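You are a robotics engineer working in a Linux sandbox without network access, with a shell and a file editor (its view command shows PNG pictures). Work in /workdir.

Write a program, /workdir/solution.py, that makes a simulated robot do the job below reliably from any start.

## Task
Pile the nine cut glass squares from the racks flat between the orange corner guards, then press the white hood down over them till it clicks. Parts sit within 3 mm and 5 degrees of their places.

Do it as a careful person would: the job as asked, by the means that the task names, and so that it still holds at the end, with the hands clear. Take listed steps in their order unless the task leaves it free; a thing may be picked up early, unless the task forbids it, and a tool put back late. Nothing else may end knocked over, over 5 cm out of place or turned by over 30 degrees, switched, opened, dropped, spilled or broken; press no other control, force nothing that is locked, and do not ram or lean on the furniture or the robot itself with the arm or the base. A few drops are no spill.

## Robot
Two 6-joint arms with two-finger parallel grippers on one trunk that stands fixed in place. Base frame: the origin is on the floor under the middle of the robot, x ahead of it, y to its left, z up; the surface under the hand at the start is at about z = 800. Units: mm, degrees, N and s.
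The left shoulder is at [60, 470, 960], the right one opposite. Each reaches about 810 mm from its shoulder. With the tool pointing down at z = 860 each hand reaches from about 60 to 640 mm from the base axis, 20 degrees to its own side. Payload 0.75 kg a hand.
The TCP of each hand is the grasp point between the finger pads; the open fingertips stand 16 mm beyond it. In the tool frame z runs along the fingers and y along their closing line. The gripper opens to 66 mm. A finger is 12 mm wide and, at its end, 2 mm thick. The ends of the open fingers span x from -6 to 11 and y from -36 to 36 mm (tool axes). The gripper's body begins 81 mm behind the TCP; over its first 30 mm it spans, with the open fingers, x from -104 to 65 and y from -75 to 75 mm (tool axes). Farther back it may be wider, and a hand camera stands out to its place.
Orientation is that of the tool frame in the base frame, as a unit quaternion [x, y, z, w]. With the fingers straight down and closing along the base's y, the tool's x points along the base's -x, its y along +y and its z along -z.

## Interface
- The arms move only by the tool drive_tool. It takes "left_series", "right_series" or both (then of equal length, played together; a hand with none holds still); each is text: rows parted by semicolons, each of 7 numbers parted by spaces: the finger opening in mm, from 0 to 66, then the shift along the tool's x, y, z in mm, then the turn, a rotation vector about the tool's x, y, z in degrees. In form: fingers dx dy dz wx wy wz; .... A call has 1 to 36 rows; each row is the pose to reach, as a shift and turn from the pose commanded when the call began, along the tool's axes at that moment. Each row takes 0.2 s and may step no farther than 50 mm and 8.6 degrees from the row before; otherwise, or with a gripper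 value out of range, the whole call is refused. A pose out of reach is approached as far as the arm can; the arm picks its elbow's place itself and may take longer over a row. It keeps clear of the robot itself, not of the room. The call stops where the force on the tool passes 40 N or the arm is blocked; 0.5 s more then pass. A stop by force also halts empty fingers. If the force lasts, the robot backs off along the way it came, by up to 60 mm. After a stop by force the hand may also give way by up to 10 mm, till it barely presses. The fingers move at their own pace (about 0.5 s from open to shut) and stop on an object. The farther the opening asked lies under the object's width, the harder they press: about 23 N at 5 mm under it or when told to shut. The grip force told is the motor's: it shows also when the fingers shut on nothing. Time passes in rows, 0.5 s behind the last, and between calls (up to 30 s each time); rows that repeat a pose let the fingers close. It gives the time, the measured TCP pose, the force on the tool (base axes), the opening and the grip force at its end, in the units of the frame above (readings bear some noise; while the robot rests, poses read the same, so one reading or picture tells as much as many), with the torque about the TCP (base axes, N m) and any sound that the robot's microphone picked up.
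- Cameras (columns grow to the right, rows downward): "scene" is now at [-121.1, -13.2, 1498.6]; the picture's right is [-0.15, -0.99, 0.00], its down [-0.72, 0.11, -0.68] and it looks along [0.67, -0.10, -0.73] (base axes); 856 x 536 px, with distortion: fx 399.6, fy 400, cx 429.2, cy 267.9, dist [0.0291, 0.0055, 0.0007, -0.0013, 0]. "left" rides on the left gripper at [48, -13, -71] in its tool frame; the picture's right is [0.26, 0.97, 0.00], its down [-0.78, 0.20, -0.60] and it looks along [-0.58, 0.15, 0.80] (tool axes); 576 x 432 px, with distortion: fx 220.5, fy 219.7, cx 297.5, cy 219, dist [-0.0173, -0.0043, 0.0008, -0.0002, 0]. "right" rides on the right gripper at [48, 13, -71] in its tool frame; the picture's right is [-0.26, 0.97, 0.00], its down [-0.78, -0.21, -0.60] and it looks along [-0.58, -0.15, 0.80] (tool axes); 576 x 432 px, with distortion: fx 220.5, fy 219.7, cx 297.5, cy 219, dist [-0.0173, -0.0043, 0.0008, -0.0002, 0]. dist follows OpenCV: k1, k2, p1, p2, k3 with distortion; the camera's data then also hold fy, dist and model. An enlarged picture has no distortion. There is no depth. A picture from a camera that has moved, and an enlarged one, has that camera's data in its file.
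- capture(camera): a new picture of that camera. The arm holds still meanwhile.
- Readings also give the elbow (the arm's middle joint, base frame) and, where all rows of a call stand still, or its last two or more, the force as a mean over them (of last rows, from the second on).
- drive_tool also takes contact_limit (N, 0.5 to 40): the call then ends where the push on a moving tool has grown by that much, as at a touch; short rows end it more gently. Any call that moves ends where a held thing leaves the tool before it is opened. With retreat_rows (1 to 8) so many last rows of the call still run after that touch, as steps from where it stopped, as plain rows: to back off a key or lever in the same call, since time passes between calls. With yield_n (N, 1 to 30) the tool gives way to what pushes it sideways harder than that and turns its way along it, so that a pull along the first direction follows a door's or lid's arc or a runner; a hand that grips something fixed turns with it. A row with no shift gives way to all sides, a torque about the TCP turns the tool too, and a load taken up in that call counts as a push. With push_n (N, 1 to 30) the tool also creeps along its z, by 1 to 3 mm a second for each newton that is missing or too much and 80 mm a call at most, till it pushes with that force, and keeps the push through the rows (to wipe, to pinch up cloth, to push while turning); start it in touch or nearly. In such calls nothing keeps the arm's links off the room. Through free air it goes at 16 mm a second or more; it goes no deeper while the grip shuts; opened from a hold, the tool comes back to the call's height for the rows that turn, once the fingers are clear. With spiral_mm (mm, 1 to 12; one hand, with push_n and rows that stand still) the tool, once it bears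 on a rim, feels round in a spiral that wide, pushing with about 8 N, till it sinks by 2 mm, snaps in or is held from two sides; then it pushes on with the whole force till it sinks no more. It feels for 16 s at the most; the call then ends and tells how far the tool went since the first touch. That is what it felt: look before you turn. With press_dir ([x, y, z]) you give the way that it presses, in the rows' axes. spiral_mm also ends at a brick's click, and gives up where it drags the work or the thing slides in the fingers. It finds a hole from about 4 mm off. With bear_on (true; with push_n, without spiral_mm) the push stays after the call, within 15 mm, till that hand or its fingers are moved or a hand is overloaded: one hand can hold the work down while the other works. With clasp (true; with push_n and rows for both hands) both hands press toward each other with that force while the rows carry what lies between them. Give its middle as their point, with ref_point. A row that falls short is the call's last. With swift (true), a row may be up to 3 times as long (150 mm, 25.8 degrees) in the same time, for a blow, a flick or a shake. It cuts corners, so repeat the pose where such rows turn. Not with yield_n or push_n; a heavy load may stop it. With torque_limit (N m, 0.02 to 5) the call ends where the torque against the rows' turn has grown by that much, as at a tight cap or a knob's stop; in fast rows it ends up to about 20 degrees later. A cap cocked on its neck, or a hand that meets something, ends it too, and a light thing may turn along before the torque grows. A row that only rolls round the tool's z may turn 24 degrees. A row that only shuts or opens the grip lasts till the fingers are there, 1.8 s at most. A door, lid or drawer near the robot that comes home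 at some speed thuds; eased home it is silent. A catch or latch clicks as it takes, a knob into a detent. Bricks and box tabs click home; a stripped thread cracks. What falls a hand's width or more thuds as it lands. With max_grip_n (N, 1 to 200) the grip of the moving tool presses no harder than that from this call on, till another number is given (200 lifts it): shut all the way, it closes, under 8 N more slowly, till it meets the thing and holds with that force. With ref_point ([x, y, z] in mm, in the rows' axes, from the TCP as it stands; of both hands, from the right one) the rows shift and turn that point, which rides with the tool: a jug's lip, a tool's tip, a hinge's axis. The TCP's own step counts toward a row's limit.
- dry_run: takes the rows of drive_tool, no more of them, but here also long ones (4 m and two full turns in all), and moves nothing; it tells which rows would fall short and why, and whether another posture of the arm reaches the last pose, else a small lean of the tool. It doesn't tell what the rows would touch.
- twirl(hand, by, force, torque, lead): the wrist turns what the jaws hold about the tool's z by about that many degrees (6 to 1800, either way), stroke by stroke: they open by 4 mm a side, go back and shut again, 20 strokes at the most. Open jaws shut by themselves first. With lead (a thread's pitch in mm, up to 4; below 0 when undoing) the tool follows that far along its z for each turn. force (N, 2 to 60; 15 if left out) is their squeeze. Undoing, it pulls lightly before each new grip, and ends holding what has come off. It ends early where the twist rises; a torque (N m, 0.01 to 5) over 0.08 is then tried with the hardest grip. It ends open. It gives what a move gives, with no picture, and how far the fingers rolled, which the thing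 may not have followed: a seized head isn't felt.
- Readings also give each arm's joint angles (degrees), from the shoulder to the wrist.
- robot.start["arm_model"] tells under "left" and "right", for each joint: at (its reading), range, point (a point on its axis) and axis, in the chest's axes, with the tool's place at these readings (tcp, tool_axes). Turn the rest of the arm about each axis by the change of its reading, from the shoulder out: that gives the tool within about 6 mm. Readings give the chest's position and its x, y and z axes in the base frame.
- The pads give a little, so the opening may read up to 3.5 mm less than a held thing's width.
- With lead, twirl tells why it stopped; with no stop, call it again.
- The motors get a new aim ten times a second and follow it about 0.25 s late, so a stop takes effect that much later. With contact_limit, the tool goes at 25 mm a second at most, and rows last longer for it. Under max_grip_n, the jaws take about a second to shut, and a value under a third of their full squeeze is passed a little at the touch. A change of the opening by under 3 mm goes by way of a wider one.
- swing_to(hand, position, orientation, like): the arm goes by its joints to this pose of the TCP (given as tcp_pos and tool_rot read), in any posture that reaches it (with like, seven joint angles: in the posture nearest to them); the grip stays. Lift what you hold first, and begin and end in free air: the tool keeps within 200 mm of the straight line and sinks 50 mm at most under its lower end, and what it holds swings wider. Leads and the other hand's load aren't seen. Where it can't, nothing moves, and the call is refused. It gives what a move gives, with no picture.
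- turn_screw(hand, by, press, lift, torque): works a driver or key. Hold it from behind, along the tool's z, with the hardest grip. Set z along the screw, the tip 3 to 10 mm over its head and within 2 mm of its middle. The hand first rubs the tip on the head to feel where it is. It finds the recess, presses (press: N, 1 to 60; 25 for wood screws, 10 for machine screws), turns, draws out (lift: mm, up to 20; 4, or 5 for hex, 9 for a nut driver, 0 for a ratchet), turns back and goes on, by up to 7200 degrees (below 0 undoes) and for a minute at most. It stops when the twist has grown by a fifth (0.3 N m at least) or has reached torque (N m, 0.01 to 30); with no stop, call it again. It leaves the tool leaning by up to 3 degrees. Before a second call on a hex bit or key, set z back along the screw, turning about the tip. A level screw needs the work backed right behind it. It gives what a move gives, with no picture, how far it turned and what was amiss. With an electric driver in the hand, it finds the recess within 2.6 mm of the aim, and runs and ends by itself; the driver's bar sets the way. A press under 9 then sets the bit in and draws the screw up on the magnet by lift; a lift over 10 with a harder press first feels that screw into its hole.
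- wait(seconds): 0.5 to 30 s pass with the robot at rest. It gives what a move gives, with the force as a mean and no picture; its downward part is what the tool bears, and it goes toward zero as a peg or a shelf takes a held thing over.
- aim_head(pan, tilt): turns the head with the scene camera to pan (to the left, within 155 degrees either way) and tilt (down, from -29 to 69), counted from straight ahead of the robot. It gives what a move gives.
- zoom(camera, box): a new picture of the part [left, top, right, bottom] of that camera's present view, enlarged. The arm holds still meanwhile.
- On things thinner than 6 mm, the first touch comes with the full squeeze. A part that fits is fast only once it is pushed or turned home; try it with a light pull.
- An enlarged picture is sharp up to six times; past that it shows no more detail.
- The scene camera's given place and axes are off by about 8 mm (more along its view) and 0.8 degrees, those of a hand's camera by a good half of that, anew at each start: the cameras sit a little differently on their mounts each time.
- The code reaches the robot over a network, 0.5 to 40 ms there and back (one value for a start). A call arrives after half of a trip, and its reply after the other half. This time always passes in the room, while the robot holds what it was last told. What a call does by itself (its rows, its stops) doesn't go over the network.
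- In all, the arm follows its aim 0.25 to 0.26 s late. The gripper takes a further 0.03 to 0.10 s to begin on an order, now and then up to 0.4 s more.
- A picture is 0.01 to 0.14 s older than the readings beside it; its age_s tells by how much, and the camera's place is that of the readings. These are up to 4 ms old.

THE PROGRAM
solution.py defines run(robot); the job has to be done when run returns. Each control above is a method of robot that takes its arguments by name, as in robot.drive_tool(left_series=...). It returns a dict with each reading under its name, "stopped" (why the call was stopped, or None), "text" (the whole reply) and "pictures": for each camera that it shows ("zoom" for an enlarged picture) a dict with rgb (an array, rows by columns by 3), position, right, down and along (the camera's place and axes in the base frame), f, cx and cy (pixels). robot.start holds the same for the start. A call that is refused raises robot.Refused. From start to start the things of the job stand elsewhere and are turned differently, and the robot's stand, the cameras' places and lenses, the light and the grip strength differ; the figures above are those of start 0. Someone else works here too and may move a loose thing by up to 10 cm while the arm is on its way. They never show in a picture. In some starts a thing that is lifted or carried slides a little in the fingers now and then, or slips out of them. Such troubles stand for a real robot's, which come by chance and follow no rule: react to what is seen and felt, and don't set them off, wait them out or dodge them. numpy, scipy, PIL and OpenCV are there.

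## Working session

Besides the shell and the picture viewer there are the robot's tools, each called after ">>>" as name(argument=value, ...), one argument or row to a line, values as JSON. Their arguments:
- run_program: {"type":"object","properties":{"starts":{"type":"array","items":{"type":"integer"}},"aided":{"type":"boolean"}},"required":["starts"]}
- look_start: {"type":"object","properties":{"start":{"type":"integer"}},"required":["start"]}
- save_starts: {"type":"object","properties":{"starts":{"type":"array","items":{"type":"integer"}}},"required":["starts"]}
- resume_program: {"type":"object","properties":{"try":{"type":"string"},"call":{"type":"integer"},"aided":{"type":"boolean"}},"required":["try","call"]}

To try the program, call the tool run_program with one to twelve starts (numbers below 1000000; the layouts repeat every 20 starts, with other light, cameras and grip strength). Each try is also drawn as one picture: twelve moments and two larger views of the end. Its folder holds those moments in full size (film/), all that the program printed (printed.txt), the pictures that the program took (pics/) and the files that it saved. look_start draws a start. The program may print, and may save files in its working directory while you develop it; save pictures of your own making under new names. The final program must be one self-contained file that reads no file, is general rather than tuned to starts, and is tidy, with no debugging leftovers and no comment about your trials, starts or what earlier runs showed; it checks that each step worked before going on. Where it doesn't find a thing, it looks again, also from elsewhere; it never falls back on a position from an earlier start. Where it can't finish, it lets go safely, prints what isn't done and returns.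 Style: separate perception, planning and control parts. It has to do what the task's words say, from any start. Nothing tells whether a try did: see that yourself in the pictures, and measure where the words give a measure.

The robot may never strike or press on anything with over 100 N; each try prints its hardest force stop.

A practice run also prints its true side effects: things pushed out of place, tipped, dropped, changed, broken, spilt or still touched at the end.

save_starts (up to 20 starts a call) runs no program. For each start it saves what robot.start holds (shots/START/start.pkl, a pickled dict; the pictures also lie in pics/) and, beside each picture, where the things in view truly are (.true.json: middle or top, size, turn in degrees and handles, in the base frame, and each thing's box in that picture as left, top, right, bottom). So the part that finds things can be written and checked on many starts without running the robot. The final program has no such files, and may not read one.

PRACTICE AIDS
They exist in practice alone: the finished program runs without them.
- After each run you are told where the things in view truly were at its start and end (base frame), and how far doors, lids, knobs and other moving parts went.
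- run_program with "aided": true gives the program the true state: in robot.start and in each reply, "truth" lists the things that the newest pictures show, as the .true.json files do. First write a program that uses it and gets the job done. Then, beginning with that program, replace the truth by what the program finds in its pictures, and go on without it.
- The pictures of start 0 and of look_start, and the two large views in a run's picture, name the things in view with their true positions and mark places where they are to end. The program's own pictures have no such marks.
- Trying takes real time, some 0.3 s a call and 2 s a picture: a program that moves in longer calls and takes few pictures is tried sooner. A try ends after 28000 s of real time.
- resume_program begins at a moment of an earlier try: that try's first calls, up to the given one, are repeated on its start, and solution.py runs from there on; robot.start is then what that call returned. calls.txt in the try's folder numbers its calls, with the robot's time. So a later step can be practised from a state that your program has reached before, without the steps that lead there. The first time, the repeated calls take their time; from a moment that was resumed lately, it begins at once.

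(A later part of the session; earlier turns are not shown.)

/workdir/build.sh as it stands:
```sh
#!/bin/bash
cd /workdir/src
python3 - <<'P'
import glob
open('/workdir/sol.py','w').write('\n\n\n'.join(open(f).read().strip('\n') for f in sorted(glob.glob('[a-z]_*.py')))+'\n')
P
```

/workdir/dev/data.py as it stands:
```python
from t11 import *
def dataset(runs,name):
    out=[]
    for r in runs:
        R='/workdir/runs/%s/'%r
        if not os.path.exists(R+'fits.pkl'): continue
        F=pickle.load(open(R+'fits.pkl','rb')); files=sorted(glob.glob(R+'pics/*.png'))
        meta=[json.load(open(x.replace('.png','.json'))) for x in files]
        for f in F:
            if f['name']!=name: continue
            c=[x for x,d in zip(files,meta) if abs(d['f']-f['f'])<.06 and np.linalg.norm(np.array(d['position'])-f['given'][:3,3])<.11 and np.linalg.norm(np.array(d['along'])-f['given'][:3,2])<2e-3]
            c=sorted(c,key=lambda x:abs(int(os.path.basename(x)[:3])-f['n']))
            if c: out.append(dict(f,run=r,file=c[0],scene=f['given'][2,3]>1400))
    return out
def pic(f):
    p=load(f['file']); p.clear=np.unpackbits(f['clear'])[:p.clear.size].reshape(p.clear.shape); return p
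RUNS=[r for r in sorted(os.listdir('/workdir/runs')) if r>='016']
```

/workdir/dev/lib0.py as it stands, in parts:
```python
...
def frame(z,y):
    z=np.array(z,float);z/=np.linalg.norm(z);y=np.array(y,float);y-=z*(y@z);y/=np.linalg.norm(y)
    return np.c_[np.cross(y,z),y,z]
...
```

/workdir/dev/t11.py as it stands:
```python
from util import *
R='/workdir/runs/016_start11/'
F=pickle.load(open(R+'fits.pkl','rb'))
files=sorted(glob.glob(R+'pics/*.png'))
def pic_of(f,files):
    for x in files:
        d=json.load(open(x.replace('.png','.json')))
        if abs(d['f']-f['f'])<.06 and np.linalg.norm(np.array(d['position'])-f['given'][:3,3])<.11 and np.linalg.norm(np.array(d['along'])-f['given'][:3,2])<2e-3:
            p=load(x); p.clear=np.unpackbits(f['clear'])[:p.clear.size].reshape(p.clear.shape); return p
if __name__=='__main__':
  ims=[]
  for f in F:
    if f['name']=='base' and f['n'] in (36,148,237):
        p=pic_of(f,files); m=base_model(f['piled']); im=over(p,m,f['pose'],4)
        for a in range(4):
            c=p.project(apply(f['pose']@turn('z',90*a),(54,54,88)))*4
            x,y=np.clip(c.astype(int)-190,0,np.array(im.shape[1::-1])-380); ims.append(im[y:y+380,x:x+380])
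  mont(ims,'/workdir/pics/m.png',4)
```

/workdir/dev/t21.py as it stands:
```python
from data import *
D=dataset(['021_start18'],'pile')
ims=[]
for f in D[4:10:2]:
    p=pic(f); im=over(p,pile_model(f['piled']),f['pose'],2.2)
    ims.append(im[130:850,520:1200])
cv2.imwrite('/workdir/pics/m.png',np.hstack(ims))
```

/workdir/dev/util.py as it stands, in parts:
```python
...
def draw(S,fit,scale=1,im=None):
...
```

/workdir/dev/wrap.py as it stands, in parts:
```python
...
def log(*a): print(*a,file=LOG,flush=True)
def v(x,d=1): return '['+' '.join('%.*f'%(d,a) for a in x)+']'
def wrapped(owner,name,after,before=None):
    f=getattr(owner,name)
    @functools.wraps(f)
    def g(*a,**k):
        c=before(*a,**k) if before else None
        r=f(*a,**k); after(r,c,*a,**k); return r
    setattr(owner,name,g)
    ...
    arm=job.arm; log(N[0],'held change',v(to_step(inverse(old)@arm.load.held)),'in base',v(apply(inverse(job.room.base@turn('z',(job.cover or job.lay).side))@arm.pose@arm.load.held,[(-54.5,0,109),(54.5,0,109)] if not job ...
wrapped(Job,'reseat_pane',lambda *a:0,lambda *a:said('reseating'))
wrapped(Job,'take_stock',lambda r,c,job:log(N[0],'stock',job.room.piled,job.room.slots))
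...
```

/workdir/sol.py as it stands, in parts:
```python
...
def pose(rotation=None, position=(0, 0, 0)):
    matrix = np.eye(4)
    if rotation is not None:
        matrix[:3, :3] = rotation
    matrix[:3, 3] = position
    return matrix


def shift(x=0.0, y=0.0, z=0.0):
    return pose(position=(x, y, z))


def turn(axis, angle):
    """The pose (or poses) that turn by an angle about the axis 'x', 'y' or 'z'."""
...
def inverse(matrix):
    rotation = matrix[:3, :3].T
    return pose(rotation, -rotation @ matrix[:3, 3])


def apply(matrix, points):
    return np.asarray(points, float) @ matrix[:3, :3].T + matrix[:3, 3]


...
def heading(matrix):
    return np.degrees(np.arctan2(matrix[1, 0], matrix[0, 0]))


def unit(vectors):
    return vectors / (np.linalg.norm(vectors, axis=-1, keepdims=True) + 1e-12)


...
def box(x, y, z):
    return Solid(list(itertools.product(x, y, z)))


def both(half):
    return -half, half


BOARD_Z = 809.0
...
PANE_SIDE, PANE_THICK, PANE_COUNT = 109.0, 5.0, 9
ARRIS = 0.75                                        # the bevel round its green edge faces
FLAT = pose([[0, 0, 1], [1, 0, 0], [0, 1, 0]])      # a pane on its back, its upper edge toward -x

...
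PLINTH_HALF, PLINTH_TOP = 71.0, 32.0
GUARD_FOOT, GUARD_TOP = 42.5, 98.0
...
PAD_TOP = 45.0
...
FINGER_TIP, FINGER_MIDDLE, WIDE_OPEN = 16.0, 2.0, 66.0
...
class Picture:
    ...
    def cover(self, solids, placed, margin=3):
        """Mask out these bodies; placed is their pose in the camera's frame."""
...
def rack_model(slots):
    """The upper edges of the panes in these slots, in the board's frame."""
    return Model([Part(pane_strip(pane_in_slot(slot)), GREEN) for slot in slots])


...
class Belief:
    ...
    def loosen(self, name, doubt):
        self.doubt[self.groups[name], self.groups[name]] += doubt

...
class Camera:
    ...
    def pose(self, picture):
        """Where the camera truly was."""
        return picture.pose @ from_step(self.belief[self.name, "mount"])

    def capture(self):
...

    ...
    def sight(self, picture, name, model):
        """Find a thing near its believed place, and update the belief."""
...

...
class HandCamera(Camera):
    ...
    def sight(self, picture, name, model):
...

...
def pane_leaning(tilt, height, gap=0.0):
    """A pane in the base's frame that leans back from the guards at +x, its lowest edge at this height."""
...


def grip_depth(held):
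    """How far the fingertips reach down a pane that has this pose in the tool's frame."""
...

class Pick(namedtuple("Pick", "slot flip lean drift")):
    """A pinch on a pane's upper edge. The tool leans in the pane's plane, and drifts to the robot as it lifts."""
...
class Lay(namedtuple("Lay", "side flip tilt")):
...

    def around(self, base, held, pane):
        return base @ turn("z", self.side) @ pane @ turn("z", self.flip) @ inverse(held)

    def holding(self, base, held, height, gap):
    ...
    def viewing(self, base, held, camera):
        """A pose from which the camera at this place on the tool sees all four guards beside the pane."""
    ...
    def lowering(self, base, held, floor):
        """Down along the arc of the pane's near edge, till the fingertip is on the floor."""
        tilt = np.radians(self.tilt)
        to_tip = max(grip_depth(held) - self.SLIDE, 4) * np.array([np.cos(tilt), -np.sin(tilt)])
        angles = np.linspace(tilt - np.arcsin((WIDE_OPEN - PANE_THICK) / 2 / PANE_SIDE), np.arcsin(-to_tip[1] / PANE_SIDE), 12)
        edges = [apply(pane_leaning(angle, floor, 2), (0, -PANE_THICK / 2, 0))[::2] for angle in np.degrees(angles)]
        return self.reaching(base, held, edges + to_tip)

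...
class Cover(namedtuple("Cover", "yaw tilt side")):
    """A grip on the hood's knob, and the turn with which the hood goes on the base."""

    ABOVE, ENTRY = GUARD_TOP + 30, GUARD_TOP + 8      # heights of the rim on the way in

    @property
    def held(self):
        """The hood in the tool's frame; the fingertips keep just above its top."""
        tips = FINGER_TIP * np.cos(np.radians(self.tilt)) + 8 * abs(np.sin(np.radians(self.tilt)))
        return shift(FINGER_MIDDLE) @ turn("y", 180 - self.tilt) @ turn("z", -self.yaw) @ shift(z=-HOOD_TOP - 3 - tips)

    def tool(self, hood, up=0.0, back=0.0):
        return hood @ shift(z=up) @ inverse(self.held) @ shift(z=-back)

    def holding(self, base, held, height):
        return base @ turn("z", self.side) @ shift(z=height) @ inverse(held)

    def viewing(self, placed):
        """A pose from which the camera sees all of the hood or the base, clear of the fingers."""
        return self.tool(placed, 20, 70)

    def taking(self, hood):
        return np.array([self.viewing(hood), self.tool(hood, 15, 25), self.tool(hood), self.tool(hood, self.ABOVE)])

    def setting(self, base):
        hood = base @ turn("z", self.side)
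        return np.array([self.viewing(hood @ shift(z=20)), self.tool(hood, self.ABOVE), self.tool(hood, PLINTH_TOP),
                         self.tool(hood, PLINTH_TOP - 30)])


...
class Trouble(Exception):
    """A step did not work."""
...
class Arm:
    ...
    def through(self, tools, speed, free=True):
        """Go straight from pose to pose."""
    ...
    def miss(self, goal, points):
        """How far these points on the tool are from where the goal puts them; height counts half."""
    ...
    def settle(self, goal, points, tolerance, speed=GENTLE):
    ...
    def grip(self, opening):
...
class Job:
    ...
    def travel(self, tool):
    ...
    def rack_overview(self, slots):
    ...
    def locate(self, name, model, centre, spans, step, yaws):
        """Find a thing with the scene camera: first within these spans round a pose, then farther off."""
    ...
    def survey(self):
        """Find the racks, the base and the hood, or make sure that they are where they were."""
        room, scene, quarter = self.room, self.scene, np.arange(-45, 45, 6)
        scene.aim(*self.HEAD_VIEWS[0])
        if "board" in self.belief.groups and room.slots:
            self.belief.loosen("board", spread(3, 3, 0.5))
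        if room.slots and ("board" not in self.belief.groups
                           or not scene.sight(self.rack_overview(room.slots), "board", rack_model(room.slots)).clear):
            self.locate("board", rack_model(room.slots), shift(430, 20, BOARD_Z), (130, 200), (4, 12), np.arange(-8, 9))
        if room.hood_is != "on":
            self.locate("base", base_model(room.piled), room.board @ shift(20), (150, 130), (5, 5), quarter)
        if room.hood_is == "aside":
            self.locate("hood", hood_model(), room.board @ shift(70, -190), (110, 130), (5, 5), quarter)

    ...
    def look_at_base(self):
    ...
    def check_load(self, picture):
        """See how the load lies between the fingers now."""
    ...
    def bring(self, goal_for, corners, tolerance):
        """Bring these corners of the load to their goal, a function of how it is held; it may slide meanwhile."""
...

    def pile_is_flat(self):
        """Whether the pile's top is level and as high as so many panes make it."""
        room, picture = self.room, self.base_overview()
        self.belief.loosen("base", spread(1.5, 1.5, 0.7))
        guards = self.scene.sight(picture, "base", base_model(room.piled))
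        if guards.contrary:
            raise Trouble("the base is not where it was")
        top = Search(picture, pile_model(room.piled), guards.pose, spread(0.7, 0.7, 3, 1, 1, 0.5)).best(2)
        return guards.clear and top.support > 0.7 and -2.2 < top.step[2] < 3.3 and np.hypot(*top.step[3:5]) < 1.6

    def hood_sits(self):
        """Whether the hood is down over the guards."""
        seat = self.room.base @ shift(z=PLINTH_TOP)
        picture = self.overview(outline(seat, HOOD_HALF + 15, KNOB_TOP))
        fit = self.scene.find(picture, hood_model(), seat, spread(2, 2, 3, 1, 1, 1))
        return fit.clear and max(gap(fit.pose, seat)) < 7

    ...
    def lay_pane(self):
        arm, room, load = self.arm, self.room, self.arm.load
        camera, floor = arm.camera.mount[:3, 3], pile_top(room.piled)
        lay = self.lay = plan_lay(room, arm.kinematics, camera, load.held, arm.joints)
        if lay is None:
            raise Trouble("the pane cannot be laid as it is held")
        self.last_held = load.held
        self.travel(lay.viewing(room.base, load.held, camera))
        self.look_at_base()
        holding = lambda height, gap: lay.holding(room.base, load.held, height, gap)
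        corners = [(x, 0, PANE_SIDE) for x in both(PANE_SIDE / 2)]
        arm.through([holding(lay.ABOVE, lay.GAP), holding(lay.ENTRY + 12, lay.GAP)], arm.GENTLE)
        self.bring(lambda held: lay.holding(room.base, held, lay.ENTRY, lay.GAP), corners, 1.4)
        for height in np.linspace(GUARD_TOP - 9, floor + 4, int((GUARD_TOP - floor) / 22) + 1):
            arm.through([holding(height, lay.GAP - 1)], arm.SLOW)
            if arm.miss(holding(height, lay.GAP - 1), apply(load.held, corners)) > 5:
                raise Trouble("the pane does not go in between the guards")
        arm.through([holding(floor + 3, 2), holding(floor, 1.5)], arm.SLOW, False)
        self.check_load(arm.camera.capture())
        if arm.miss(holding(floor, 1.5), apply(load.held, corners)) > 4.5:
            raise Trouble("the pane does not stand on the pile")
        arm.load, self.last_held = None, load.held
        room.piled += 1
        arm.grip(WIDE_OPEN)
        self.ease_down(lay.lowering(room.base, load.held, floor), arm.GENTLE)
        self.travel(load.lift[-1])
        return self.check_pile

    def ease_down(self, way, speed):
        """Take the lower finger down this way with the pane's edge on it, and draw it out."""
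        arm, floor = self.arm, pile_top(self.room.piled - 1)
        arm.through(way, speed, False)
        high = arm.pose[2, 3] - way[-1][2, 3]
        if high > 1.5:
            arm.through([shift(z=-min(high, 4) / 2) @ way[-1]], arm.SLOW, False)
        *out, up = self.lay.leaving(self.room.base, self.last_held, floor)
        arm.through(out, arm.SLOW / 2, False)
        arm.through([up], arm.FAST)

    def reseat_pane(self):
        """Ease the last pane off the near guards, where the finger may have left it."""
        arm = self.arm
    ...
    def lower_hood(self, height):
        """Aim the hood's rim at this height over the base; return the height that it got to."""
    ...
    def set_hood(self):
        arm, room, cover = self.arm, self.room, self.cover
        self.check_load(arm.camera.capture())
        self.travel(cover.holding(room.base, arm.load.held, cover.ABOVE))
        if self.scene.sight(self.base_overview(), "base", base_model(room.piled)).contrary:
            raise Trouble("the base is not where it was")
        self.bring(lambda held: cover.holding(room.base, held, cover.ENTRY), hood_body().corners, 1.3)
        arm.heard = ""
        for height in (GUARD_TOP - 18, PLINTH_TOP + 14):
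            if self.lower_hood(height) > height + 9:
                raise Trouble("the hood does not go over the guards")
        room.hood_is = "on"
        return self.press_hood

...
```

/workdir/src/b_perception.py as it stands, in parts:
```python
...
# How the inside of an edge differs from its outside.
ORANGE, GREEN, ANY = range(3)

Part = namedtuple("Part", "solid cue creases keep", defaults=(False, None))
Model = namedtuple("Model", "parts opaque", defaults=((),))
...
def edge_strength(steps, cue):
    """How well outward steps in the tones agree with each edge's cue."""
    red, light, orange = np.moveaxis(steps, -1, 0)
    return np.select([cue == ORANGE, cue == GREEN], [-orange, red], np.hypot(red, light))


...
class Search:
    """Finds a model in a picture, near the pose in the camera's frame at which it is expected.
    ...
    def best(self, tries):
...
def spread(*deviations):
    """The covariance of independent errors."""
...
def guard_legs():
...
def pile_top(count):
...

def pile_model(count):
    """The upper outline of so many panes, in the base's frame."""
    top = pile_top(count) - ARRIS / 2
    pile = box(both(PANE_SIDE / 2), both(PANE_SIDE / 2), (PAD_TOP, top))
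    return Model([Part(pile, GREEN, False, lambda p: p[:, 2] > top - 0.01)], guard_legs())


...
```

View /workdir/pics/m.png

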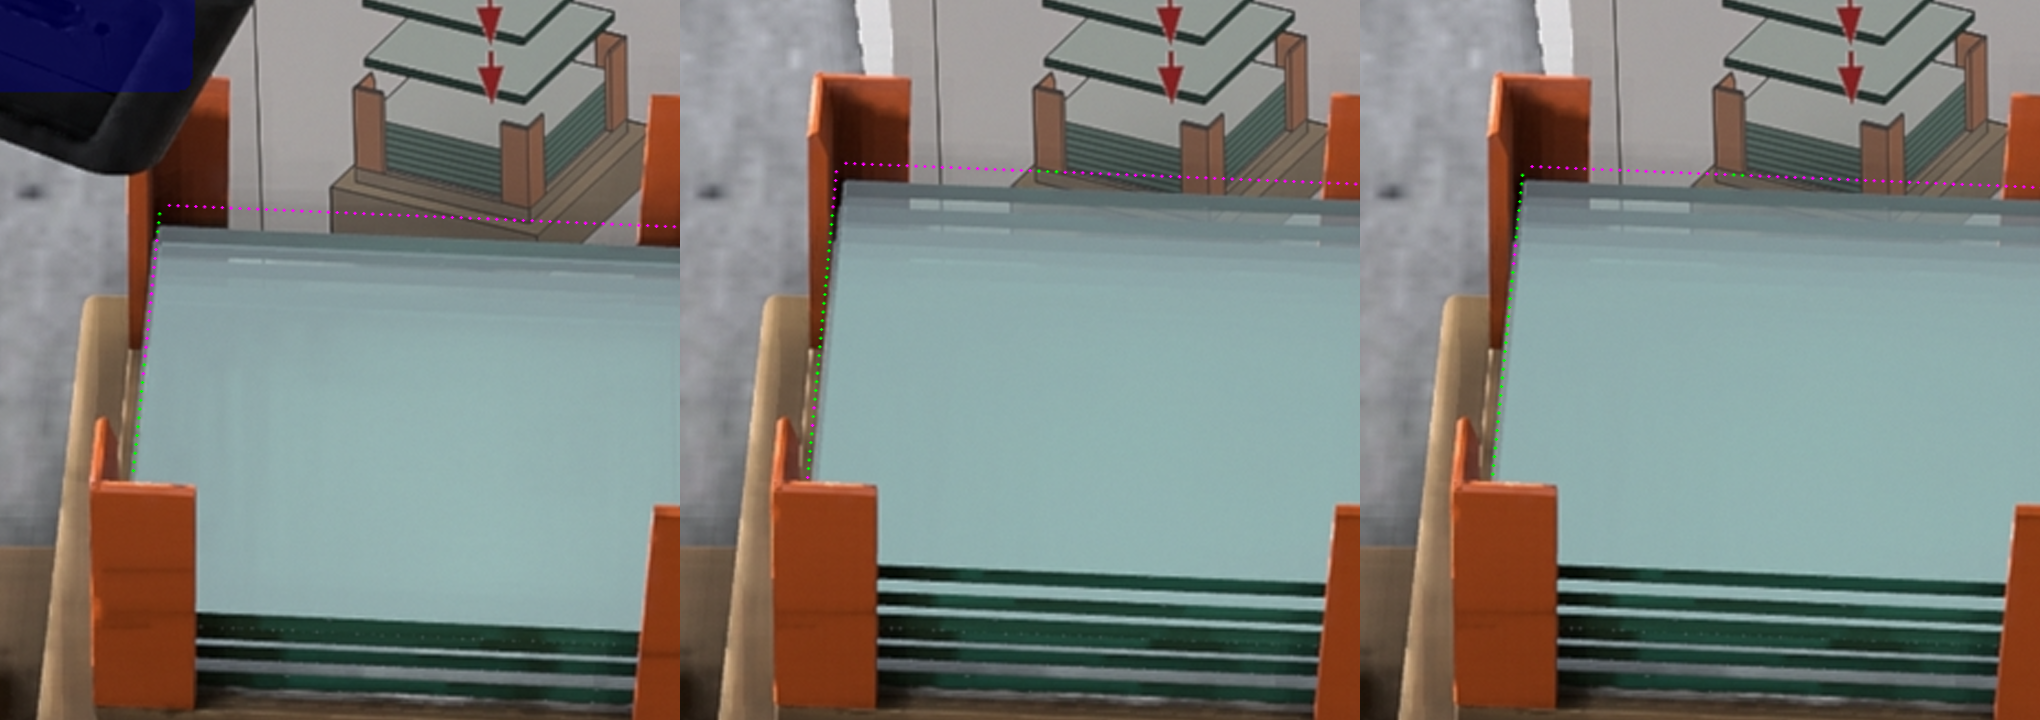

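```bash
cd /workdir/dev && python3 - <<'P'
s=open('data.py').read()
s=s.replace("""            c=sorted(c,key=lambda x:abs(int(os.path.basename(x)[:3])-f['n']))
""","""            c=sorted(c,key=lambda x:abs(int(os.path.basename(x)[:3])-f['n']))
            if len(c)>1:
                o=cv2.imread(R+'o%03d_%s.jpg'%(f['n'],name)).astype(float)
                c=sorted(c,key=lambda x:np.mean(np.minimum(np.abs(cv2.imread(x)-o),30)))
""")
open('data.py','w').write(s)
P
sed -i 's/im\[130:850,520:1200\]/im[130:850,700:1300]/' t21.py; python3 t21.py
```

```text
(no output)
```

View /workdir/pics/m.png

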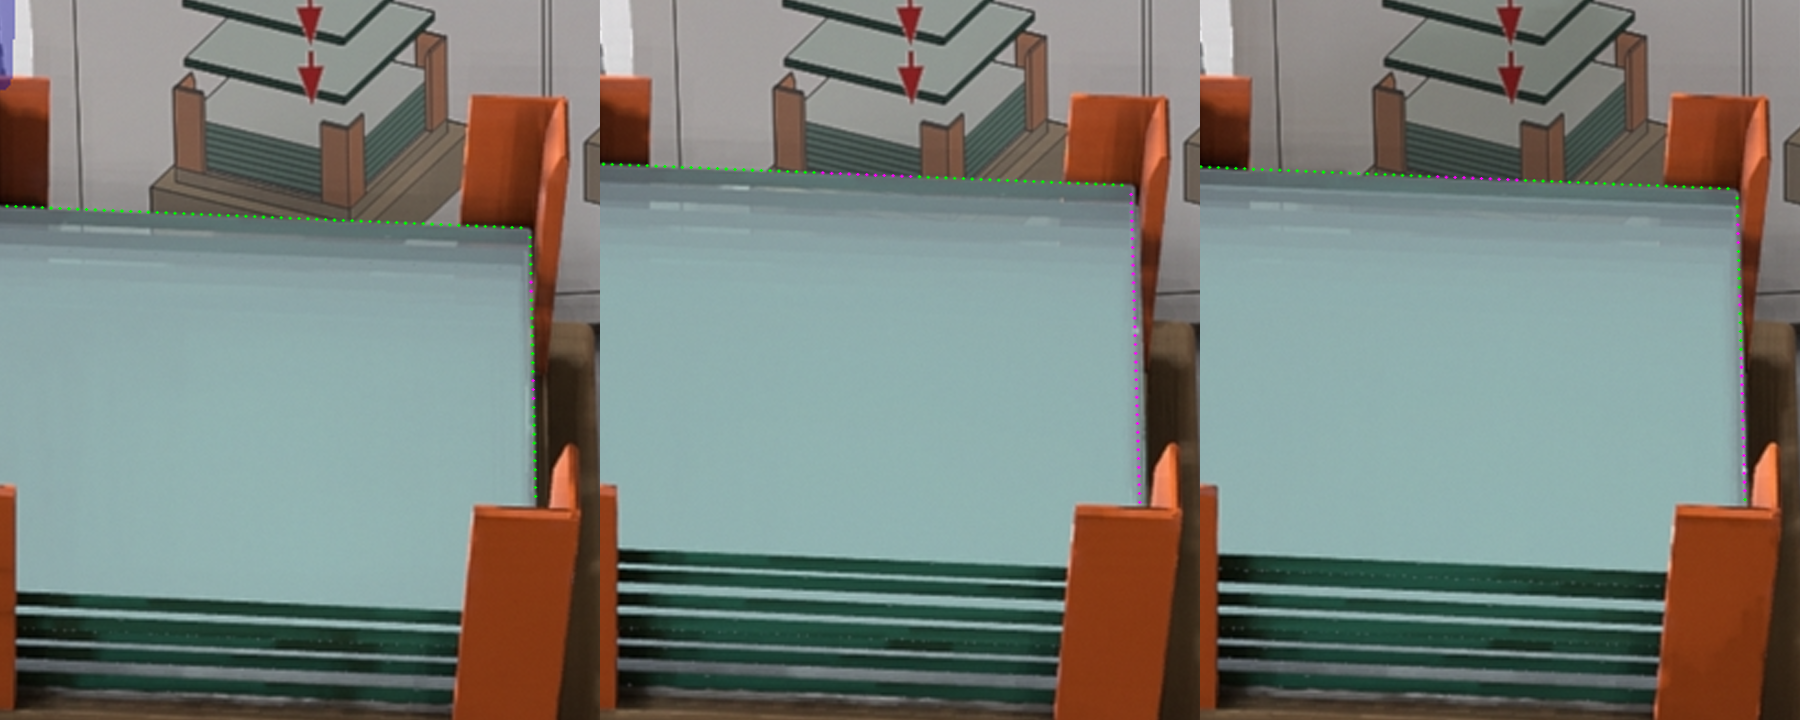

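```bash
cd /workdir && python3 - <<'P'
s=open('src/b_perception.py').read()
s=s.replace("ORANGE, GREEN, ANY = range(3)","ORANGE, GREEN, PALE, ANY = range(4)")
s=s.replace("np.select([cue == ORANGE, cue == GREEN], [-orange, red], np.hypot(red, light))","np.select([cue == ORANGE, cue == GREEN, cue == PALE], [-orange, red, -red], np.hypot(red, light))")
s=s.replace('''def pile_model(count):
    """The upper outline of so many panes, in the base's frame."""
    top = pile_top(count) - ARRIS / 2
    pile = box(both(PANE_SIDE / 2), both(PANE_SIDE / 2), (PAD_TOP, top))
    return Model([Part(pile, GREEN, False, lambda p: p[:, 2] > top - 0.01)], guard_legs())
''','''def pile_model(count, eye):
    """The top of so many panes in the base's frame: its far edges, and the near ones above the green edge faces."""
    top, half = pile_top(count) - ARRIS / 2, PANE_SIDE / 2
    face = box(both(half), both(half), (top - 0.01, top))
    facing = lambda p: np.sum(np.trunc(p / (half - 0.01))[:, :2] * unit(eye - p)[:, :2], axis=1)
    return Model([Part(face, GREEN, False, lambda p: facing(p) < -0.1),
                  Part(face, PALE, False, lambda p: facing(p) > 0.2)], guard_legs())
''')
open('src/b_perception.py','w').write(s)
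P
./build.sh; cd dev; cat > t22.py <<'P'
from data import *
out=[]
for run in RUNS:
    G={f['n']:f for f in dataset([run],'base') if f['scene']}; row=[]
    for f in dataset([run],'pile'):
        g=G.get(f['n'])
        if g is None: continue
        p=pic(f); eye=inverse(g['pose'])[:3,3]
        t=Search(p,pile_model(f['piled'],eye),g['pose'],spread(0.8,0.8,3,2.5,2.5,0.7)).best(3)
        tilt=np.hypot(*t.step[3:5]); sup=t.found/np.maximum(t.sought,1)
        out.append((t.step[2],tilt,t.support,sup.min()))
        if abs(t.step[2])>1.7 or tilt>1.2 or sup.min()<0.75: print(run,f['n'],f['piled'],t.step,t.found,t.sought)
o=np.array(out); print(len(o),np.percentile(o,[5,25,50,75,95],axis=0))
P
python3 t22.py
```

```text
018_start8 84 3 [ 0.13  0.09  1.77  0.01 -0.38 -0.04] [84 39] [85 41]
018_start8 160 6 [-0.06  0.49  1.71  0.29 -0.41  0.06] [88 39] [89 42]
019_start18 37 1 [ 0.04 -0.    0.73  0.17 -1.2  -0.01] [60 49] [60 51]
019_start18 88 3 [ 0.04 -0.    0.74  0.06 -1.21  0.01] [61 48] [61 50]
019_start18 261 8 [ 0.03 -0.    0.54  0.14 -1.03  0.  ] [46 50] [62 51]
019_start18 288 9 [ 0.22 -0.03  3.85  6.09 -1.07 -0.4 ] [53 51] [62 51]
019_start18 290 9 [ 0.22 -0.03  3.86  6.09 -1.11 -0.4 ] [54 51] [62 51]
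019_start18 296 9 [ 0.22 -0.03  3.85  6.03 -1.15 -0.4 ] [54 52] [62 52]
019_start18 297 9 [ 0.22 -0.03  3.86  6.09 -1.13 -0.4 ] [54 51] [62 51]
019_start18 303 9 [ 0.22 -0.03  3.85  6.03 -1.17 -0.4 ] [56 52] [62 52]
019_start18 304 9 [ 0.22 -0.03  3.86  6.09 -1.14 -0.41] [54 51] [62 51]
019_start2 133 3 [ 0.13 -0.2   0.36 -0.09 -0.62  0.12] [78 41] [79 67]
019_start2 164 4 [-0.12  0.33  0.54 -0.03 -0.71  0.1 ] [73 40] [79 67]
019_start2 187 5 [-0.16  0.35  0.77  0.38 -0.72  0.1 ] [78 39] [81 67]
019_start2 214 6 [-0.2   0.43  0.79  0.29 -0.72  0.11] [80 39] [83 67]
019_start2 246 7 [ 0.27 -0.45  0.31 -0.01 -0.74 -0.04] [79 38] [84 67]
019_start2 270 8 [ 0.13 -0.2   0.32  0.11 -0.75  0.06] [85 38] [87 70]
019_start2 297 9 [-0.01 -0.24 -3.39 -0.08  0.59  0.29] [66 45] [89 80]
019_start2 299 9 [-0.03 -0.21 -3.37 -0.15  0.55  0.3 ] [67 46] [88 80]
019_start9 45 1 [-0.06 -0.37  1.1  -0.1  -1.3   0.06] [70 39] [76 42]
019_start9 196 7 [-0.01 -0.   -0.1  -0.14 -0.07  0.01] [ 0 39] [ 0 40]
020_start2 263 7 [ 0.07 -0.08  0.52  0.26 -0.7   0.03] [85 39] [86 55]
020_start2 307 8 [ 0.26 -0.47  0.22  0.15 -0.72  0.06] [86 39] [88 61]
020_start2 352 9 [ 0.15 -0.34 -0.34  0.03 -0.77  0.03] [85 39] [90 71]
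021_start18 56 1 [-0.1   0.   -1.45  0.09 -1.32 -0.03] [60 48] [60 51]
021_start18 138 4 [-0.1  -0.   -1.42 -0.09 -1.21 -0.01] [60 49] [60 50]
021_start18 163 5 [-0.08  0.   -1.19  0.08 -1.22 -0.  ] [61 49] [61 50]
021_start18 216 7 [-0.04  0.   -0.58  0.05 -1.23  0.02] [51 50] [62 51]
021_start18 229 7 [-0.11  0.   -1.63  0.02 -1.35  0.01] [53 49] [62 51]
021_start18 260 8 [-0.08  0.   -1.13  0.05 -1.22  0.  ] [47 50] [62 51]
021_start9 42 1 [-0.18 -0.66  0.6  -0.17 -1.44 -0.08] [61 40] [76 42]
021_start9 68 2 [-0.22 -0.79  0.51 -0.19 -1.22 -0.09] [72 40] [76 42]
021_start9 258 9 [ 0.33  0.19  4.77  6.07 -0.97 -0.07] [68 41] [90 43]
021_start9 260 9 [ 0.33  0.15  4.82  6.1  -0.97 -0.08] [71 41] [90 43]
85 [[-1.41  0.47  0.78  0.57]
 [ 0.11  0.73  0.9   0.82]
 [ 0.48  0.97  0.97  0.93]
 [ 1.05  1.18  0.98  0.95]
 [ 3.85  6.17  0.99  0.98]]
```

```bash
cd /workdir && python3 - <<'P'
s=open('src/b_perception.py').read()
s=s.replace('''    top, half = pile_top(count) - ARRIS / 2, PANE_SIDE / 2
    face = box(both(half), both(half), (top - 0.01, top))
    facing = lambda p: np.sum(np.trunc(p / (half - 0.01))[:, :2] * unit(eye - p)[:, :2], axis=1)
    return Model([Part(face, GREEN, False, lambda p: facing(p) < -0.1),
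                  Part(face, PALE, False, lambda p: facing(p) > 0.2)], guard_legs())
''','''    half = PANE_SIDE / 2
    face = lambda sunk: box(both(half), both(half), pile_top(count) - sunk + np.array(both(0.01)))
    facing = lambda p: np.sum(np.trunc(p / (half - 0.01))[:, :2] * unit(eye - p)[:, :2], axis=1)
    return Model([Part(face(ARRIS / 2), GREEN, False, lambda p: facing(p) < -0.1),
                  Part(face(2 * ARRIS), PALE, False, lambda p: facing(p) > 0.3)], guard_legs())
''')
open('src/b_perception.py','w').write(s)
P
./build.sh; cd dev; cat > t23.py <<'P'
from data import *
ims=[]
for run,n in (('019_start2',297),('019_start2',270),('020_start2',352),('021_start9',271)):
    G={f['n']:f for f in dataset([run],'base') if f['scene']}
    f=[f for f in dataset([run],'pile') if f['n']==n][0]; g=G[n]; p=pic(f); eye=inverse(g['pose'])[:3,3]
    S=Search(p,pile_model(f['piled'],eye),g['pose'],spread(0.8,0.8,3,2.5,2.5,0.7)); t=S.best(3); print(t.step,t.found,t.sought)
    for a in (4,7):
      for side in (0,90,180,270):
        q=turn('z',side); h=q@shift(50,0,pile_top(f['piled'])-5)@turn('y',a)@shift(-54.5,0,5-pile_top(f['piled']))@inverse(q)
        u=Search(p,S.model,g['pose']@h,spread(1,1,1,1.2,1.2,1)).best(1); print('  ',a,side,u.step,u.found,u.sought)
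    ims.append(draw(S,t,1.5)[60:600,280:950])
cv2.imwrite('/workdir/pics/m.png',np.vstack([np.hstack(ims[:2]),np.hstack(ims[2:])]))
P
python3 t23.py
```

```text
[ 0.15 -0.62 -3.02 -0.09  1.17  0.24] [59 41] [87 41]
   4 0 [-1.2   0.47 -0.83  0.07 -2.15  0.25] [57 41] [87 41]
   4 90 [-3.3   0.67 -2.82  2.12  1.56 -1.18] [60 40] [88 40]
   4 180 [-5.27 -1.16 -5.09  0.    5.03  0.36] [61 41] [87 41]
   4 270 [-3.09 -0.52 -3.05 -2.13  1.47  1.52] [56 41] [88 41]
   7 0 [-2.68  0.39 -2.47 -0.11 -4.9  -0.04] [62 41] [87 41]
   7 90 [-4.49  0.64 -4.08  3.35  1.56 -2.05] [43 39] [88 39]
   7 180 [-2.38 -0.62 -1.82 -0.33 -2.26  0.41] [ 9 39] [94 39]
   7 270 [-4.7   0.4  -4.   -3.62  1.72  2.35] [48 39] [88 41]
[ 0.3  -0.42  0.69  0.09 -0.17  0.07] [81 38] [87 41]
   4 0 [ 1.17 -1.89  0.43 -0.09 -3.69  0.05] [80 38] [87 41]
   4 90 [-1.9   2.24 -0.46  2.91  0.14 -0.92] [75 38] [87 40]
   4 180 [-3.54 -0.31 -3.22  0.22  3.64  0.09] [83 39] [87 41]
   4 270 [-1.29 -0.18 -1.22 -1.97  0.03  1.52] [50 37] [88 41]
   7 0 [-0.28 -2.34 -1.21 -0.19 -6.46 -0.  ] [78 39] [87 41]
   7 90 [-3.    1.4  -2.    3.96  0.37 -2.35] [61 36] [86 38]
   7 180 [-1.6  -1.18 -1.57 -1.09 -0.53 -0.8 ] [14 38] [92 39]
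   7 270 [-2.61 -0.44 -2.43 -3.48  0.23  2.55] [44 38] [88 41]
[ 0.28 -0.52  0.06  0.03 -0.2   0.05] [84 40] [90 41]
   4 0 [ 0.82 -1.98  0.13 -0.14 -3.69 -0.03] [83 39] [90 41]
   4 90 [-2.15  2.16 -0.87  2.88  0.13 -0.95] [75 39] [90 41]
   4 180 [-3.83 -0.55 -3.57  0.15  3.66  0.08] [83 39] [90 41]
   4 270 [-1.8   0.6  -1.36 -2.16  0.07  1.27] [55 37] [90 41]
   7 0 [-0.63 -2.38 -1.52 -0.21 -6.47 -0.06] [74 39] [89 41]
   7 90 [-3.28  1.38 -2.4   4.16  0.35 -2.22] [66 38] [89 40]
   7 180 [-1.89 -1.54 -1.87 -1.44 -0.55 -1.05] [15 39] [94 40]
   7 270 [-3.14  0.39 -2.62 -3.63  0.28  2.33] [51 38] [90 42]
[-0.37 -1.14 -0.02 -0.4  -0.52 -0.06] [78 42] [89 44]
   4 0 [-0.41 -0.03 -0.27 -0.24 -4.09 -0.05] [81 42] [90 44]
   4 90 [-1.51  3.23 -2.56  3.23 -0.4  -0.28] [79 42] [89 44]
   4 180 [-4.11 -1.35 -3.82 -0.13  3.2   0.1 ] [80 42] [90 44]
   4 270 [-2.76 -4.52 -1.27 -3.75 -0.42  0.24] [78 42] [90 44]
   7 0 [-1.76  0.31 -2.27 -0.24 -6.93 -0.08] [82 41] [90 44]
   7 90 [-2.87  3.62 -3.95  5.37 -0.21 -0.81] [67 41] [90 44]
   7 180 [-2.13 -0.06 -1.78  0.94 -0.91  1.27] [24 42] [95 43]
   7 270 [-3.99 -4.14 -2.78 -5.92 -0.31  0.79] [62 42] [90 44]
```

View /workdir/pics/m.png

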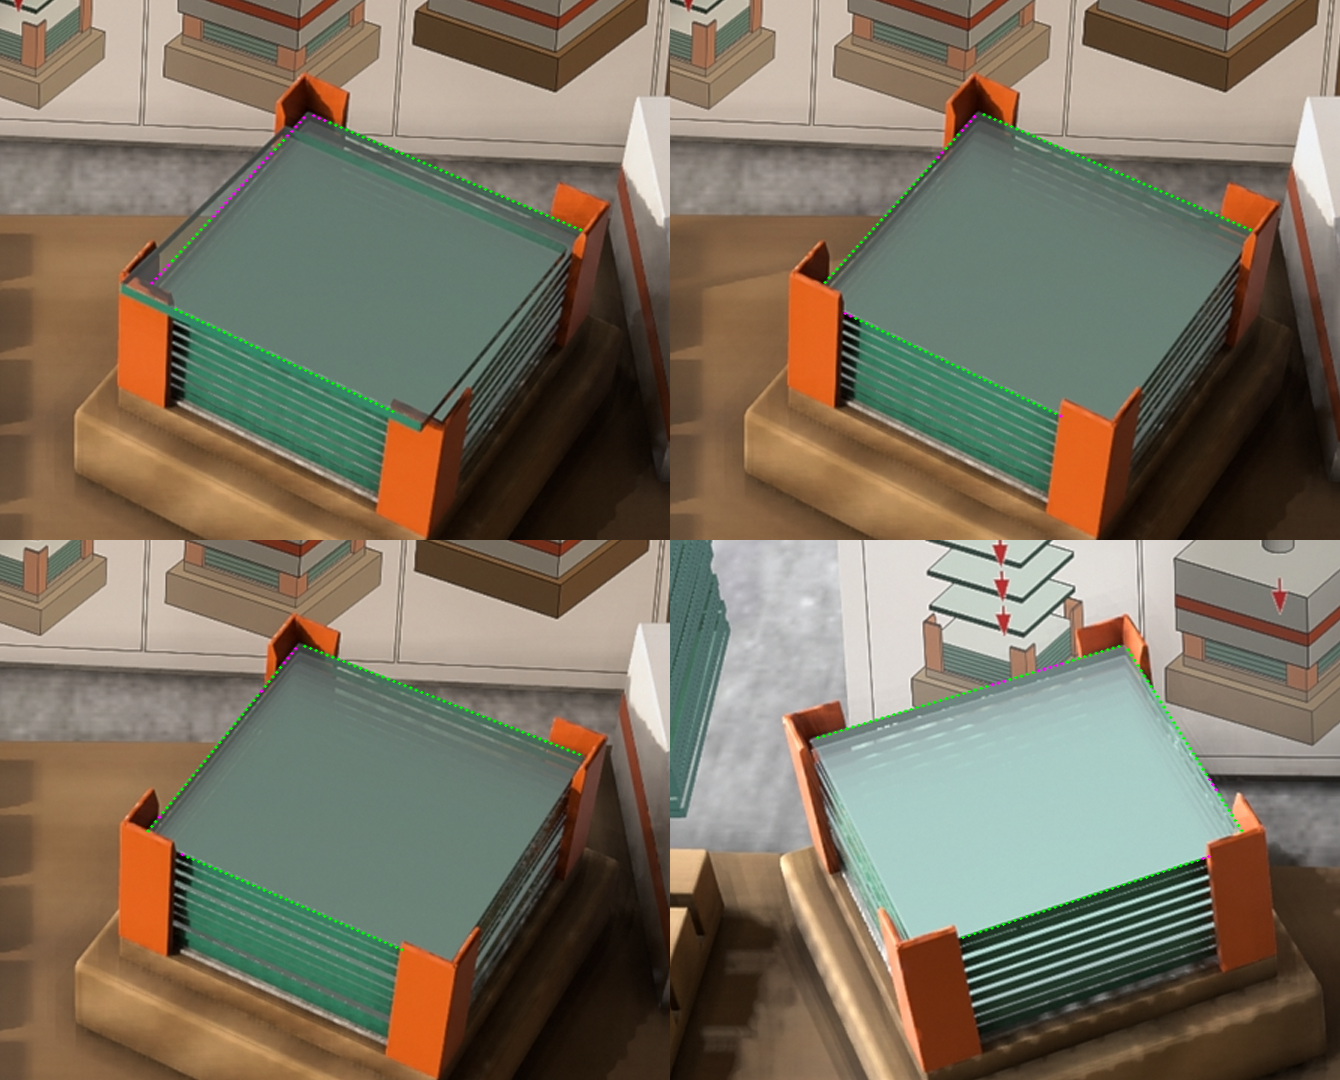

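```bash
cd /workdir/dev; cat > t22.py <<'P'
from data import *
def lifts(t,g,count):
    eye=inverse(g)[:3,3]; out=[]
    for a in (0,90,180,270):
        n=apply(turn('z',a),(1,0,0)); al=np.cross(UP,n); p=n*54.5+UP*pile_top(count); ray=unit(eye-p)
        if -0.25<n@ray<0.3: continue
        N=unit(np.cross(al,ray)); d=apply(inverse(g)@t.pose,p)-p
        out.append((n@ray,d@N/N[2]))
    return out
for scene in (True,False):
  out=[]
  for run in RUNS:
    P={f['n'] for f in dataset([run],'pile')}
    for g in dataset([run],'base'):
        if g['scene']!=scene or not g['piled'] or g['support']<0.6 or (scene and g['n'] not in P) or (not scene and (g['f']<300 or g['piled']<6)): continue
        p=pic(g); eye=inverse(g['pose'])[:3,3]
        t=Search(p,pile_model(g['piled'],eye),g['pose'],spread(0.8,0.8,3,2.5,2.5,0.7)).best(3)
        tilt=np.hypot(*t.step[3:5]); L=lifts(t,g['pose'],g['piled']); far=[b for a,b in L if a<0] or [0]; near=[b for a,b in L if a>0] or [0]
        out.append((t.step[2],tilt,t.support,min(far),max(far),min(near),max(near)))
        if abs(t.step[2])>1.7 or tilt>1.2 or t.support<0.75 or min(far)<-1.5 or g['piled']==9 and not scene: print(run,g['n'],g['piled'],t.step[2:5],t.found,t.sought,np.array(far),np.array(near))
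  o=np.array(out); print(len(o)); print(np.percentile(o,[5,25,50,75,90],axis=0))
P
python3 t22.py
```

```text
018_start8 61 2 [1.75 0.21 0.12] [83 39] [83 41] [2.] [2.32]
018_start8 84 3 [2.16 0.09 0.19] [85 39] [85 41] [2.28] [2.73]
018_start8 112 4 [1.95 0.4  0.17] [86 38] [86 41] [1.72] [2.02]
018_start8 138 5 [ 1.8 -0.   0.2] [87 39] [87 42] [ 2.22 -0.22] [2.77]
018_start8 160 6 [2.09 0.39 0.16] [88 40] [89 42] [2.01 3.52] [2.34]
018_start8 226 9 [1.82 0.18 0.12] [93 40] [94 43] [1.46 4.45] [1.61]
019_start18 288 9 [ 4.37  6.08 -0.47] [53 51] [62 51] [4.99] [4.16]
019_start18 290 9 [ 4.38  6.07 -0.52] [54 51] [62 51] [5.04] [4.13]
019_start18 296 9 [ 4.37  6.01 -0.56] [54 52] [62 52] [5.07] [4.09]
019_start18 297 9 [ 4.39  6.07 -0.54] [54 51] [62 51] [5.06] [4.12]
019_start18 303 9 [ 4.37  6.01 -0.57] [56 52] [62 52] [5.08] [4.07]
019_start18 304 9 [ 4.39  6.07 -0.55] [54 51] [62 51] [5.07] [4.11]
019_start2 297 9 [-3.02 -0.09  1.17] [59 41] [87 41] [-3.98 -4.3 ] [-1.69]
019_start2 299 9 [-2.99 -0.17  1.14] [62 41] [87 41] [-3.93 -4.32] [-1.71]
019_start9 119 4 [ 1.8  -0.18 -0.51] [77 40] [78 43] [2.08] [1.09]
021_start2 304 9 [-0.35  0.01 -0.17] [89 40] [90 42] [ 0.3  -3.05] [0.08]
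021_start9 258 9 [ 5.25  6.   -0.38] [71 41] [89 43] [5.95] [5.3]
021_start9 260 9 [ 5.31  6.03 -0.39] [72 41] [89 43] [6.01] [5.34]
85
[[-0.92  0.15  0.85 -1.02 -0.27 -1.68 -1.68]
 [ 0.58  0.3   0.93 -0.12  1.03  0.24  0.24]
 [ 0.91  0.45  0.97  1.16  1.46  0.74  0.74]
 [ 1.53  0.62  0.98  1.79  2.08  1.09  1.09]
 [ 2.13  1.17  0.98  2.27  4.77  2.75  2.75]]
016_start11 148 6 [ 1.04 -0.24 -2.27] [167   0] [173   0] [-0.4] [0]
016_start11 163 6 [-1.02 -1.52 -0.76] [102   0] [102   0] [ 0.57 -3.33] [0]
016_start11 176 7 [-1.24 -1.41 -0.63] [104   0] [104   0] [ 0.58 -3.63] [0]
016_start11 187 7 [-1.64 -1.6  -0.65] [104   0] [104   0] [ 0.13 -4.35] [0]
016_start11 205 8 [-0.12 -1.16 -0.41] [106   0] [106   0] [ 1.21 -1.73] [0]
016_start11 217 8 [-0.28 -1.31 -0.49] [107   0] [107   0] [ 1.35 -2.22] [0]
018_start8 216 8 [ 0.13 -0.38  1.44] [102   0] [102   0] [-1.77  1.39] [0]
018_start8 229 9 [ 2.56  0.28 -0.61] [187   0] [187   0] [ 0.12 -0.88] [0]
019_start2 229 6 [ 1.49  0.75 -1.11] [112   0] [112   0] [ 3.21 -0.47] [0]
019_start2 257 7 [ 2.99 -0.23  0.02] [133   0] [139   0] [3.26 3.04] [0]
019_start2 302 9 [-3.15  0.07 -0.31] [163   0] [179   0] [-1.14 -3.13] [0]
020_start2 273 7 [ 3.14 -0.05 -0.04] [127   0] [128   0] [3.69 2.32] [0]
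021_start2 309 9 [ 2.19 -0.43 -0.97] [216   0] [216   0] [-0.18  5.84] [0]
021_start9 276 9 [ 1.23 -0.27  0.27] [183   0] [183   0] [0.49 2.82] [0]
34
[[-1.38  0.17  0.89 -3.44 -0.66 -1.23 -1.23]
 [-0.19  0.33  0.94 -0.93  0.19  0.    0.  ]
 [ 0.91  0.65  0.98 -0.19  1.08  0.    0.  ]
 [ 1.39  1.14  1.    0.85  1.86  0.24  0.24]
 [ 2.04  1.52  1.    1.34  3.09  1.57  1.57]]
```

```bash
cd /workdir && python3 - <<'P'
s=open('src/d_control.py').read()
old=s[s.index("        top = Search(picture, pile_model(room.piled), guards.pose"):s.index("    def hood_sits")]
s=s.replace(old,'''        model = pile_model(room.piled, inverse(guards.pose)[:3, 3])
        top = Search(picture, model, guards.pose, spread(0.8, 0.8, 3, 2.5, 2.5, 0.7)).best(3)
        return (guards.clear and top.support > 0.6 and top.found.min() > 12
                and -2 < top.step[2] < 3.3 and np.hypot(*top.step[3:5]) < 1.6)

''')
old=s[s.index("        if \"board\" in self.belief.groups and room.slots:"):s.index("        if room.hood_is != \"on\":\n            self.locate")]
s=s.replace(old,'''        known = "board" in self.belief.groups
        if known and room.slots:
            self.belief.loosen("board", spread(3, 3, 0.5))
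            known = not scene.sight(self.rack_overview(room.slots), "board", rack_model(room.slots)).contrary
        if not known:
            self.locate("board", rack_model(room.slots), shift(430, 20, BOARD_Z), (130, 200), (4, 12), np.arange(-8, 9))
''')
old=s[s.index("        self.last_held = load.held\n        self.travel(lay.viewing"):s.index("    def ease_down")]
s=s.replace(old,'''        self.last_held = load.held
        self.travel(lay.viewing(room.base, load.held, camera))
        self.look_at_base()
        arm.through([lay.holding(room.base, load.held, height, lay.GAP) for height in (lay.ABOVE, lay.ENTRY + 12)], arm.GENTLE)
        self.bring(lambda held: lay.holding(room.base, held, lay.ENTRY, lay.GAP), LOWER_CORNERS, 1.4)
        base = self.enter(lambda base, height: lay.holding(base, load.held, height, lay.GAP - 1),
                          lay.ENTRY, max(GUARD_TOP - 12, floor + 2), lay.ways_aside())
        self.stand_pane(lambda height, gap: lay.holding(base, load.held, height, gap), floor)
        arm.load, self.last_held = None, load.held
        room.piled += 1
        arm.grip(WIDE_OPEN)
        self.ease_down(lay.lowering(base, load.held, floor), arm.GENTLE)
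        self.travel(load.lift[-1])
        return self.check_pile

    def stand_pane(self, holding, floor):
        """Stand the pane on the pile by the far guards. If it has slid out of the fingers, reach after it."""
        arm, load = self.arm, self.arm.load
        if floor < GUARD_TOP - 20:
            arm.through([holding(floor + 5, self.lay.GAP - 1)], arm.SLOW)
        arm.through([holding(floor + 3, 2), holding(floor, 1.5)], arm.SLOW, False)
        for _ in range(3):
            self.check_load(arm.camera.capture())
            if arm.miss(holding(floor, 1.5), apply(load.held, LOWER_CORNERS)) < 4:
                break
            arm.through([holding(floor + 4, 3), holding(floor, 1.5)], arm.SLOW, False)
        else:
            raise Trouble("the pane does not stand on the pile")
        lack = Pick.DEPTH - grip_depth(load.held)
        if lack > 7:
            arm.grip(PANE_THICK + 5)
            load.held = load.held @ shift(z=-lack)
            arm.through([holding(floor, 1.5)], arm.SLOW, False)

''')
s=s.replace('''    def pile_is_flat(self):''','''    def enter(self, holding, above, inside, ways_aside):
        """Lower the load past the guards' tops; if they hold it up, try a little aside. Return the base's pose as felt."""
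        arm = self.arm
        for way in (np.zeros(3), *ways_aside):
            base = self.room.base @ shift(*way)
            if way.any():
                arm.through([holding(base, above)], arm.SLOW, False)
                arm.settle(holding(base, above), [(0, 0, 100)], 1.2)
            arm.through([holding(base, inside)], arm.SLOW, False)
            if arm.pose[2, 3] - holding(base, inside)[2, 3] < 6:
                return base
        raise Trouble("the load does not go past the guards' tops")

    def pile_is_flat(self):''')
old=s[s.index("        arm.heard = \"\"\n        for height in (GUARD_TOP - 18"):s.index("        room.hood_is = \"on\"\n        return self.press_hood")]
s=s.replace(old,'''        arm.heard = ""
        self.enter(lambda base, height: cover.holding(base, arm.load.held, height), cover.ENTRY, GUARD_TOP - 18,
                   cover.WAYS_ASIDE)
        if self.lower_hood(PLINTH_TOP + 14) > PLINTH_TOP + 23:
            raise Trouble("the hood does not go over the guards")
''')
open('src/d_control.py','w').write(s)

s=open('src/c_planning.py').read()
s=s.replace('''    def around(self, base, held, pane):''','''    def ways_aside(self):
        return apply(turn("z", self.side), [(0, y, 0) for y in (3, -3)])

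    def around(self, base, held, pane):''')
s=s.replace('''        """Down along the arc of the pane's near edge, till the fingertip is on the floor."""''','''        """Down along the arc of the pane's near edge, till the fingertip is on the floor.

        On a high pile the finger also pushes the pane up to the far guards, or it would land on the near ones.
        """''')
s=s.replace('''        edges = [apply(pane_leaning(angle, floor, 2), (0, -PANE_THICK / 2, 0))[::2] for angle in np.degrees(angles)]
''','''        gaps = np.linspace(2, np.interp(GUARD_TOP - floor, (13, 33), (-2, 2)), len(angles))
        edges = [apply(pane_leaning(angle, floor, gap), (0, -PANE_THICK / 2, 0))[::2]
                 for angle, gap in zip(np.degrees(angles), gaps)]
''')
s=s.replace('''    ABOVE, ENTRY = GUARD_TOP + 30, GUARD_TOP + 8      # heights of the rim on the way in
''','''    ABOVE, ENTRY = GUARD_TOP + 30, GUARD_TOP + 8      # heights of the rim on the way in
    WAYS_ASIDE = np.array([(x, y, 0) for x in both(2.5) for y in both(2.5)])
''')
open('src/c_planning.py','w').write(s)
s=open('src/a_geometry.py').read()
s=s.replace('''FLAT = pose(''','''LOWER_CORNERS = [(x, 0, PANE_SIDE) for x in both(PANE_SIDE / 2)]
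FLAT = pose(''')
open('src/a_geometry.py','w').write(s)

s=open('dev/wrap.py').read()
s=s.replace("""wrapped(Job,'reseat_pane'""","""def true_error(r,old,job,*a):
    arm=job.arm; T=job.robot.truth or []; hood=job.room.hood_is=='carried'
    mid=apply(arm.pose@arm.load.held,(0,0,46) if hood else (0,0,54.5))
    b=[t for t in T if 'base' in t['name']]; c=[t for t in T if ('hood' if hood else 'cut glass') in t['name']]
    if b and c:
        c=min(c,key=lambda t:np.linalg.norm(t['centre']-mid)); side=turn('z',(job.cover or job.lay).side)
        yaw=b[0]['yaw']+90*round((heading(job.room.base)-b[0]['yaw'])/90)
        B=shift(*b[0]['centre'][:2],809)@turn('z',yaw)@side
        log(N[0],'TRUE-believed',v(apply(inverse(B),c['centre'])-apply(inverse(job.room.base@side),mid)),'base at',b[0]['centre'],b[0]['yaw'],'depth %.0f'%(0 if hood else grip_depth(arm.load.held)))
wrapped(Job,'check_load',true_error)
wrapped(Job,'reseat_pane'""")
open('dev/wrap.py','w').write(s)
P
./build.sh; sed -n '/def lay_pane/,/def stand_pane/p' sol.py; python3 -c "import sol"
```

```text
    def lay_pane(self):
        arm, room, load = self.arm, self.room, self.arm.load
        camera, floor = arm.camera.mount[:3, 3], pile_top(room.piled)
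        lay = self.lay = plan_lay(room, arm.kinematics, camera, load.held, arm.joints)
        if lay is None:
            raise Trouble("the pane cannot be laid as it is held")
        self.last_held = load.held
        self.travel(lay.viewing(room.base, load.held, camera))
        self.look_at_base()
        arm.through([lay.holding(room.base, load.held, height, lay.GAP) for height in (lay.ABOVE, lay.ENTRY + 12)], arm.GENTLE)
        self.bring(lambda held: lay.holding(room.base, held, lay.ENTRY, lay.GAP), LOWER_CORNERS, 1.4)
        base = self.enter(lambda base, height: lay.holding(base, load.held, height, lay.GAP - 1),
                          lay.ENTRY, max(GUARD_TOP - 12, floor + 2), lay.ways_aside())
        self.stand_pane(lambda height, gap: lay.holding(base, load.held, height, gap), floor)
        arm.load, self.last_held = None, load.held
        room.piled += 1
        arm.grip(WIDE_OPEN)
        self.ease_down(lay.lowering(base, load.held, floor), arm.GENTLE)
        self.travel(load.lift[-1])
        return self.check_pile

    def stand_pane(self, holding, floor):
```

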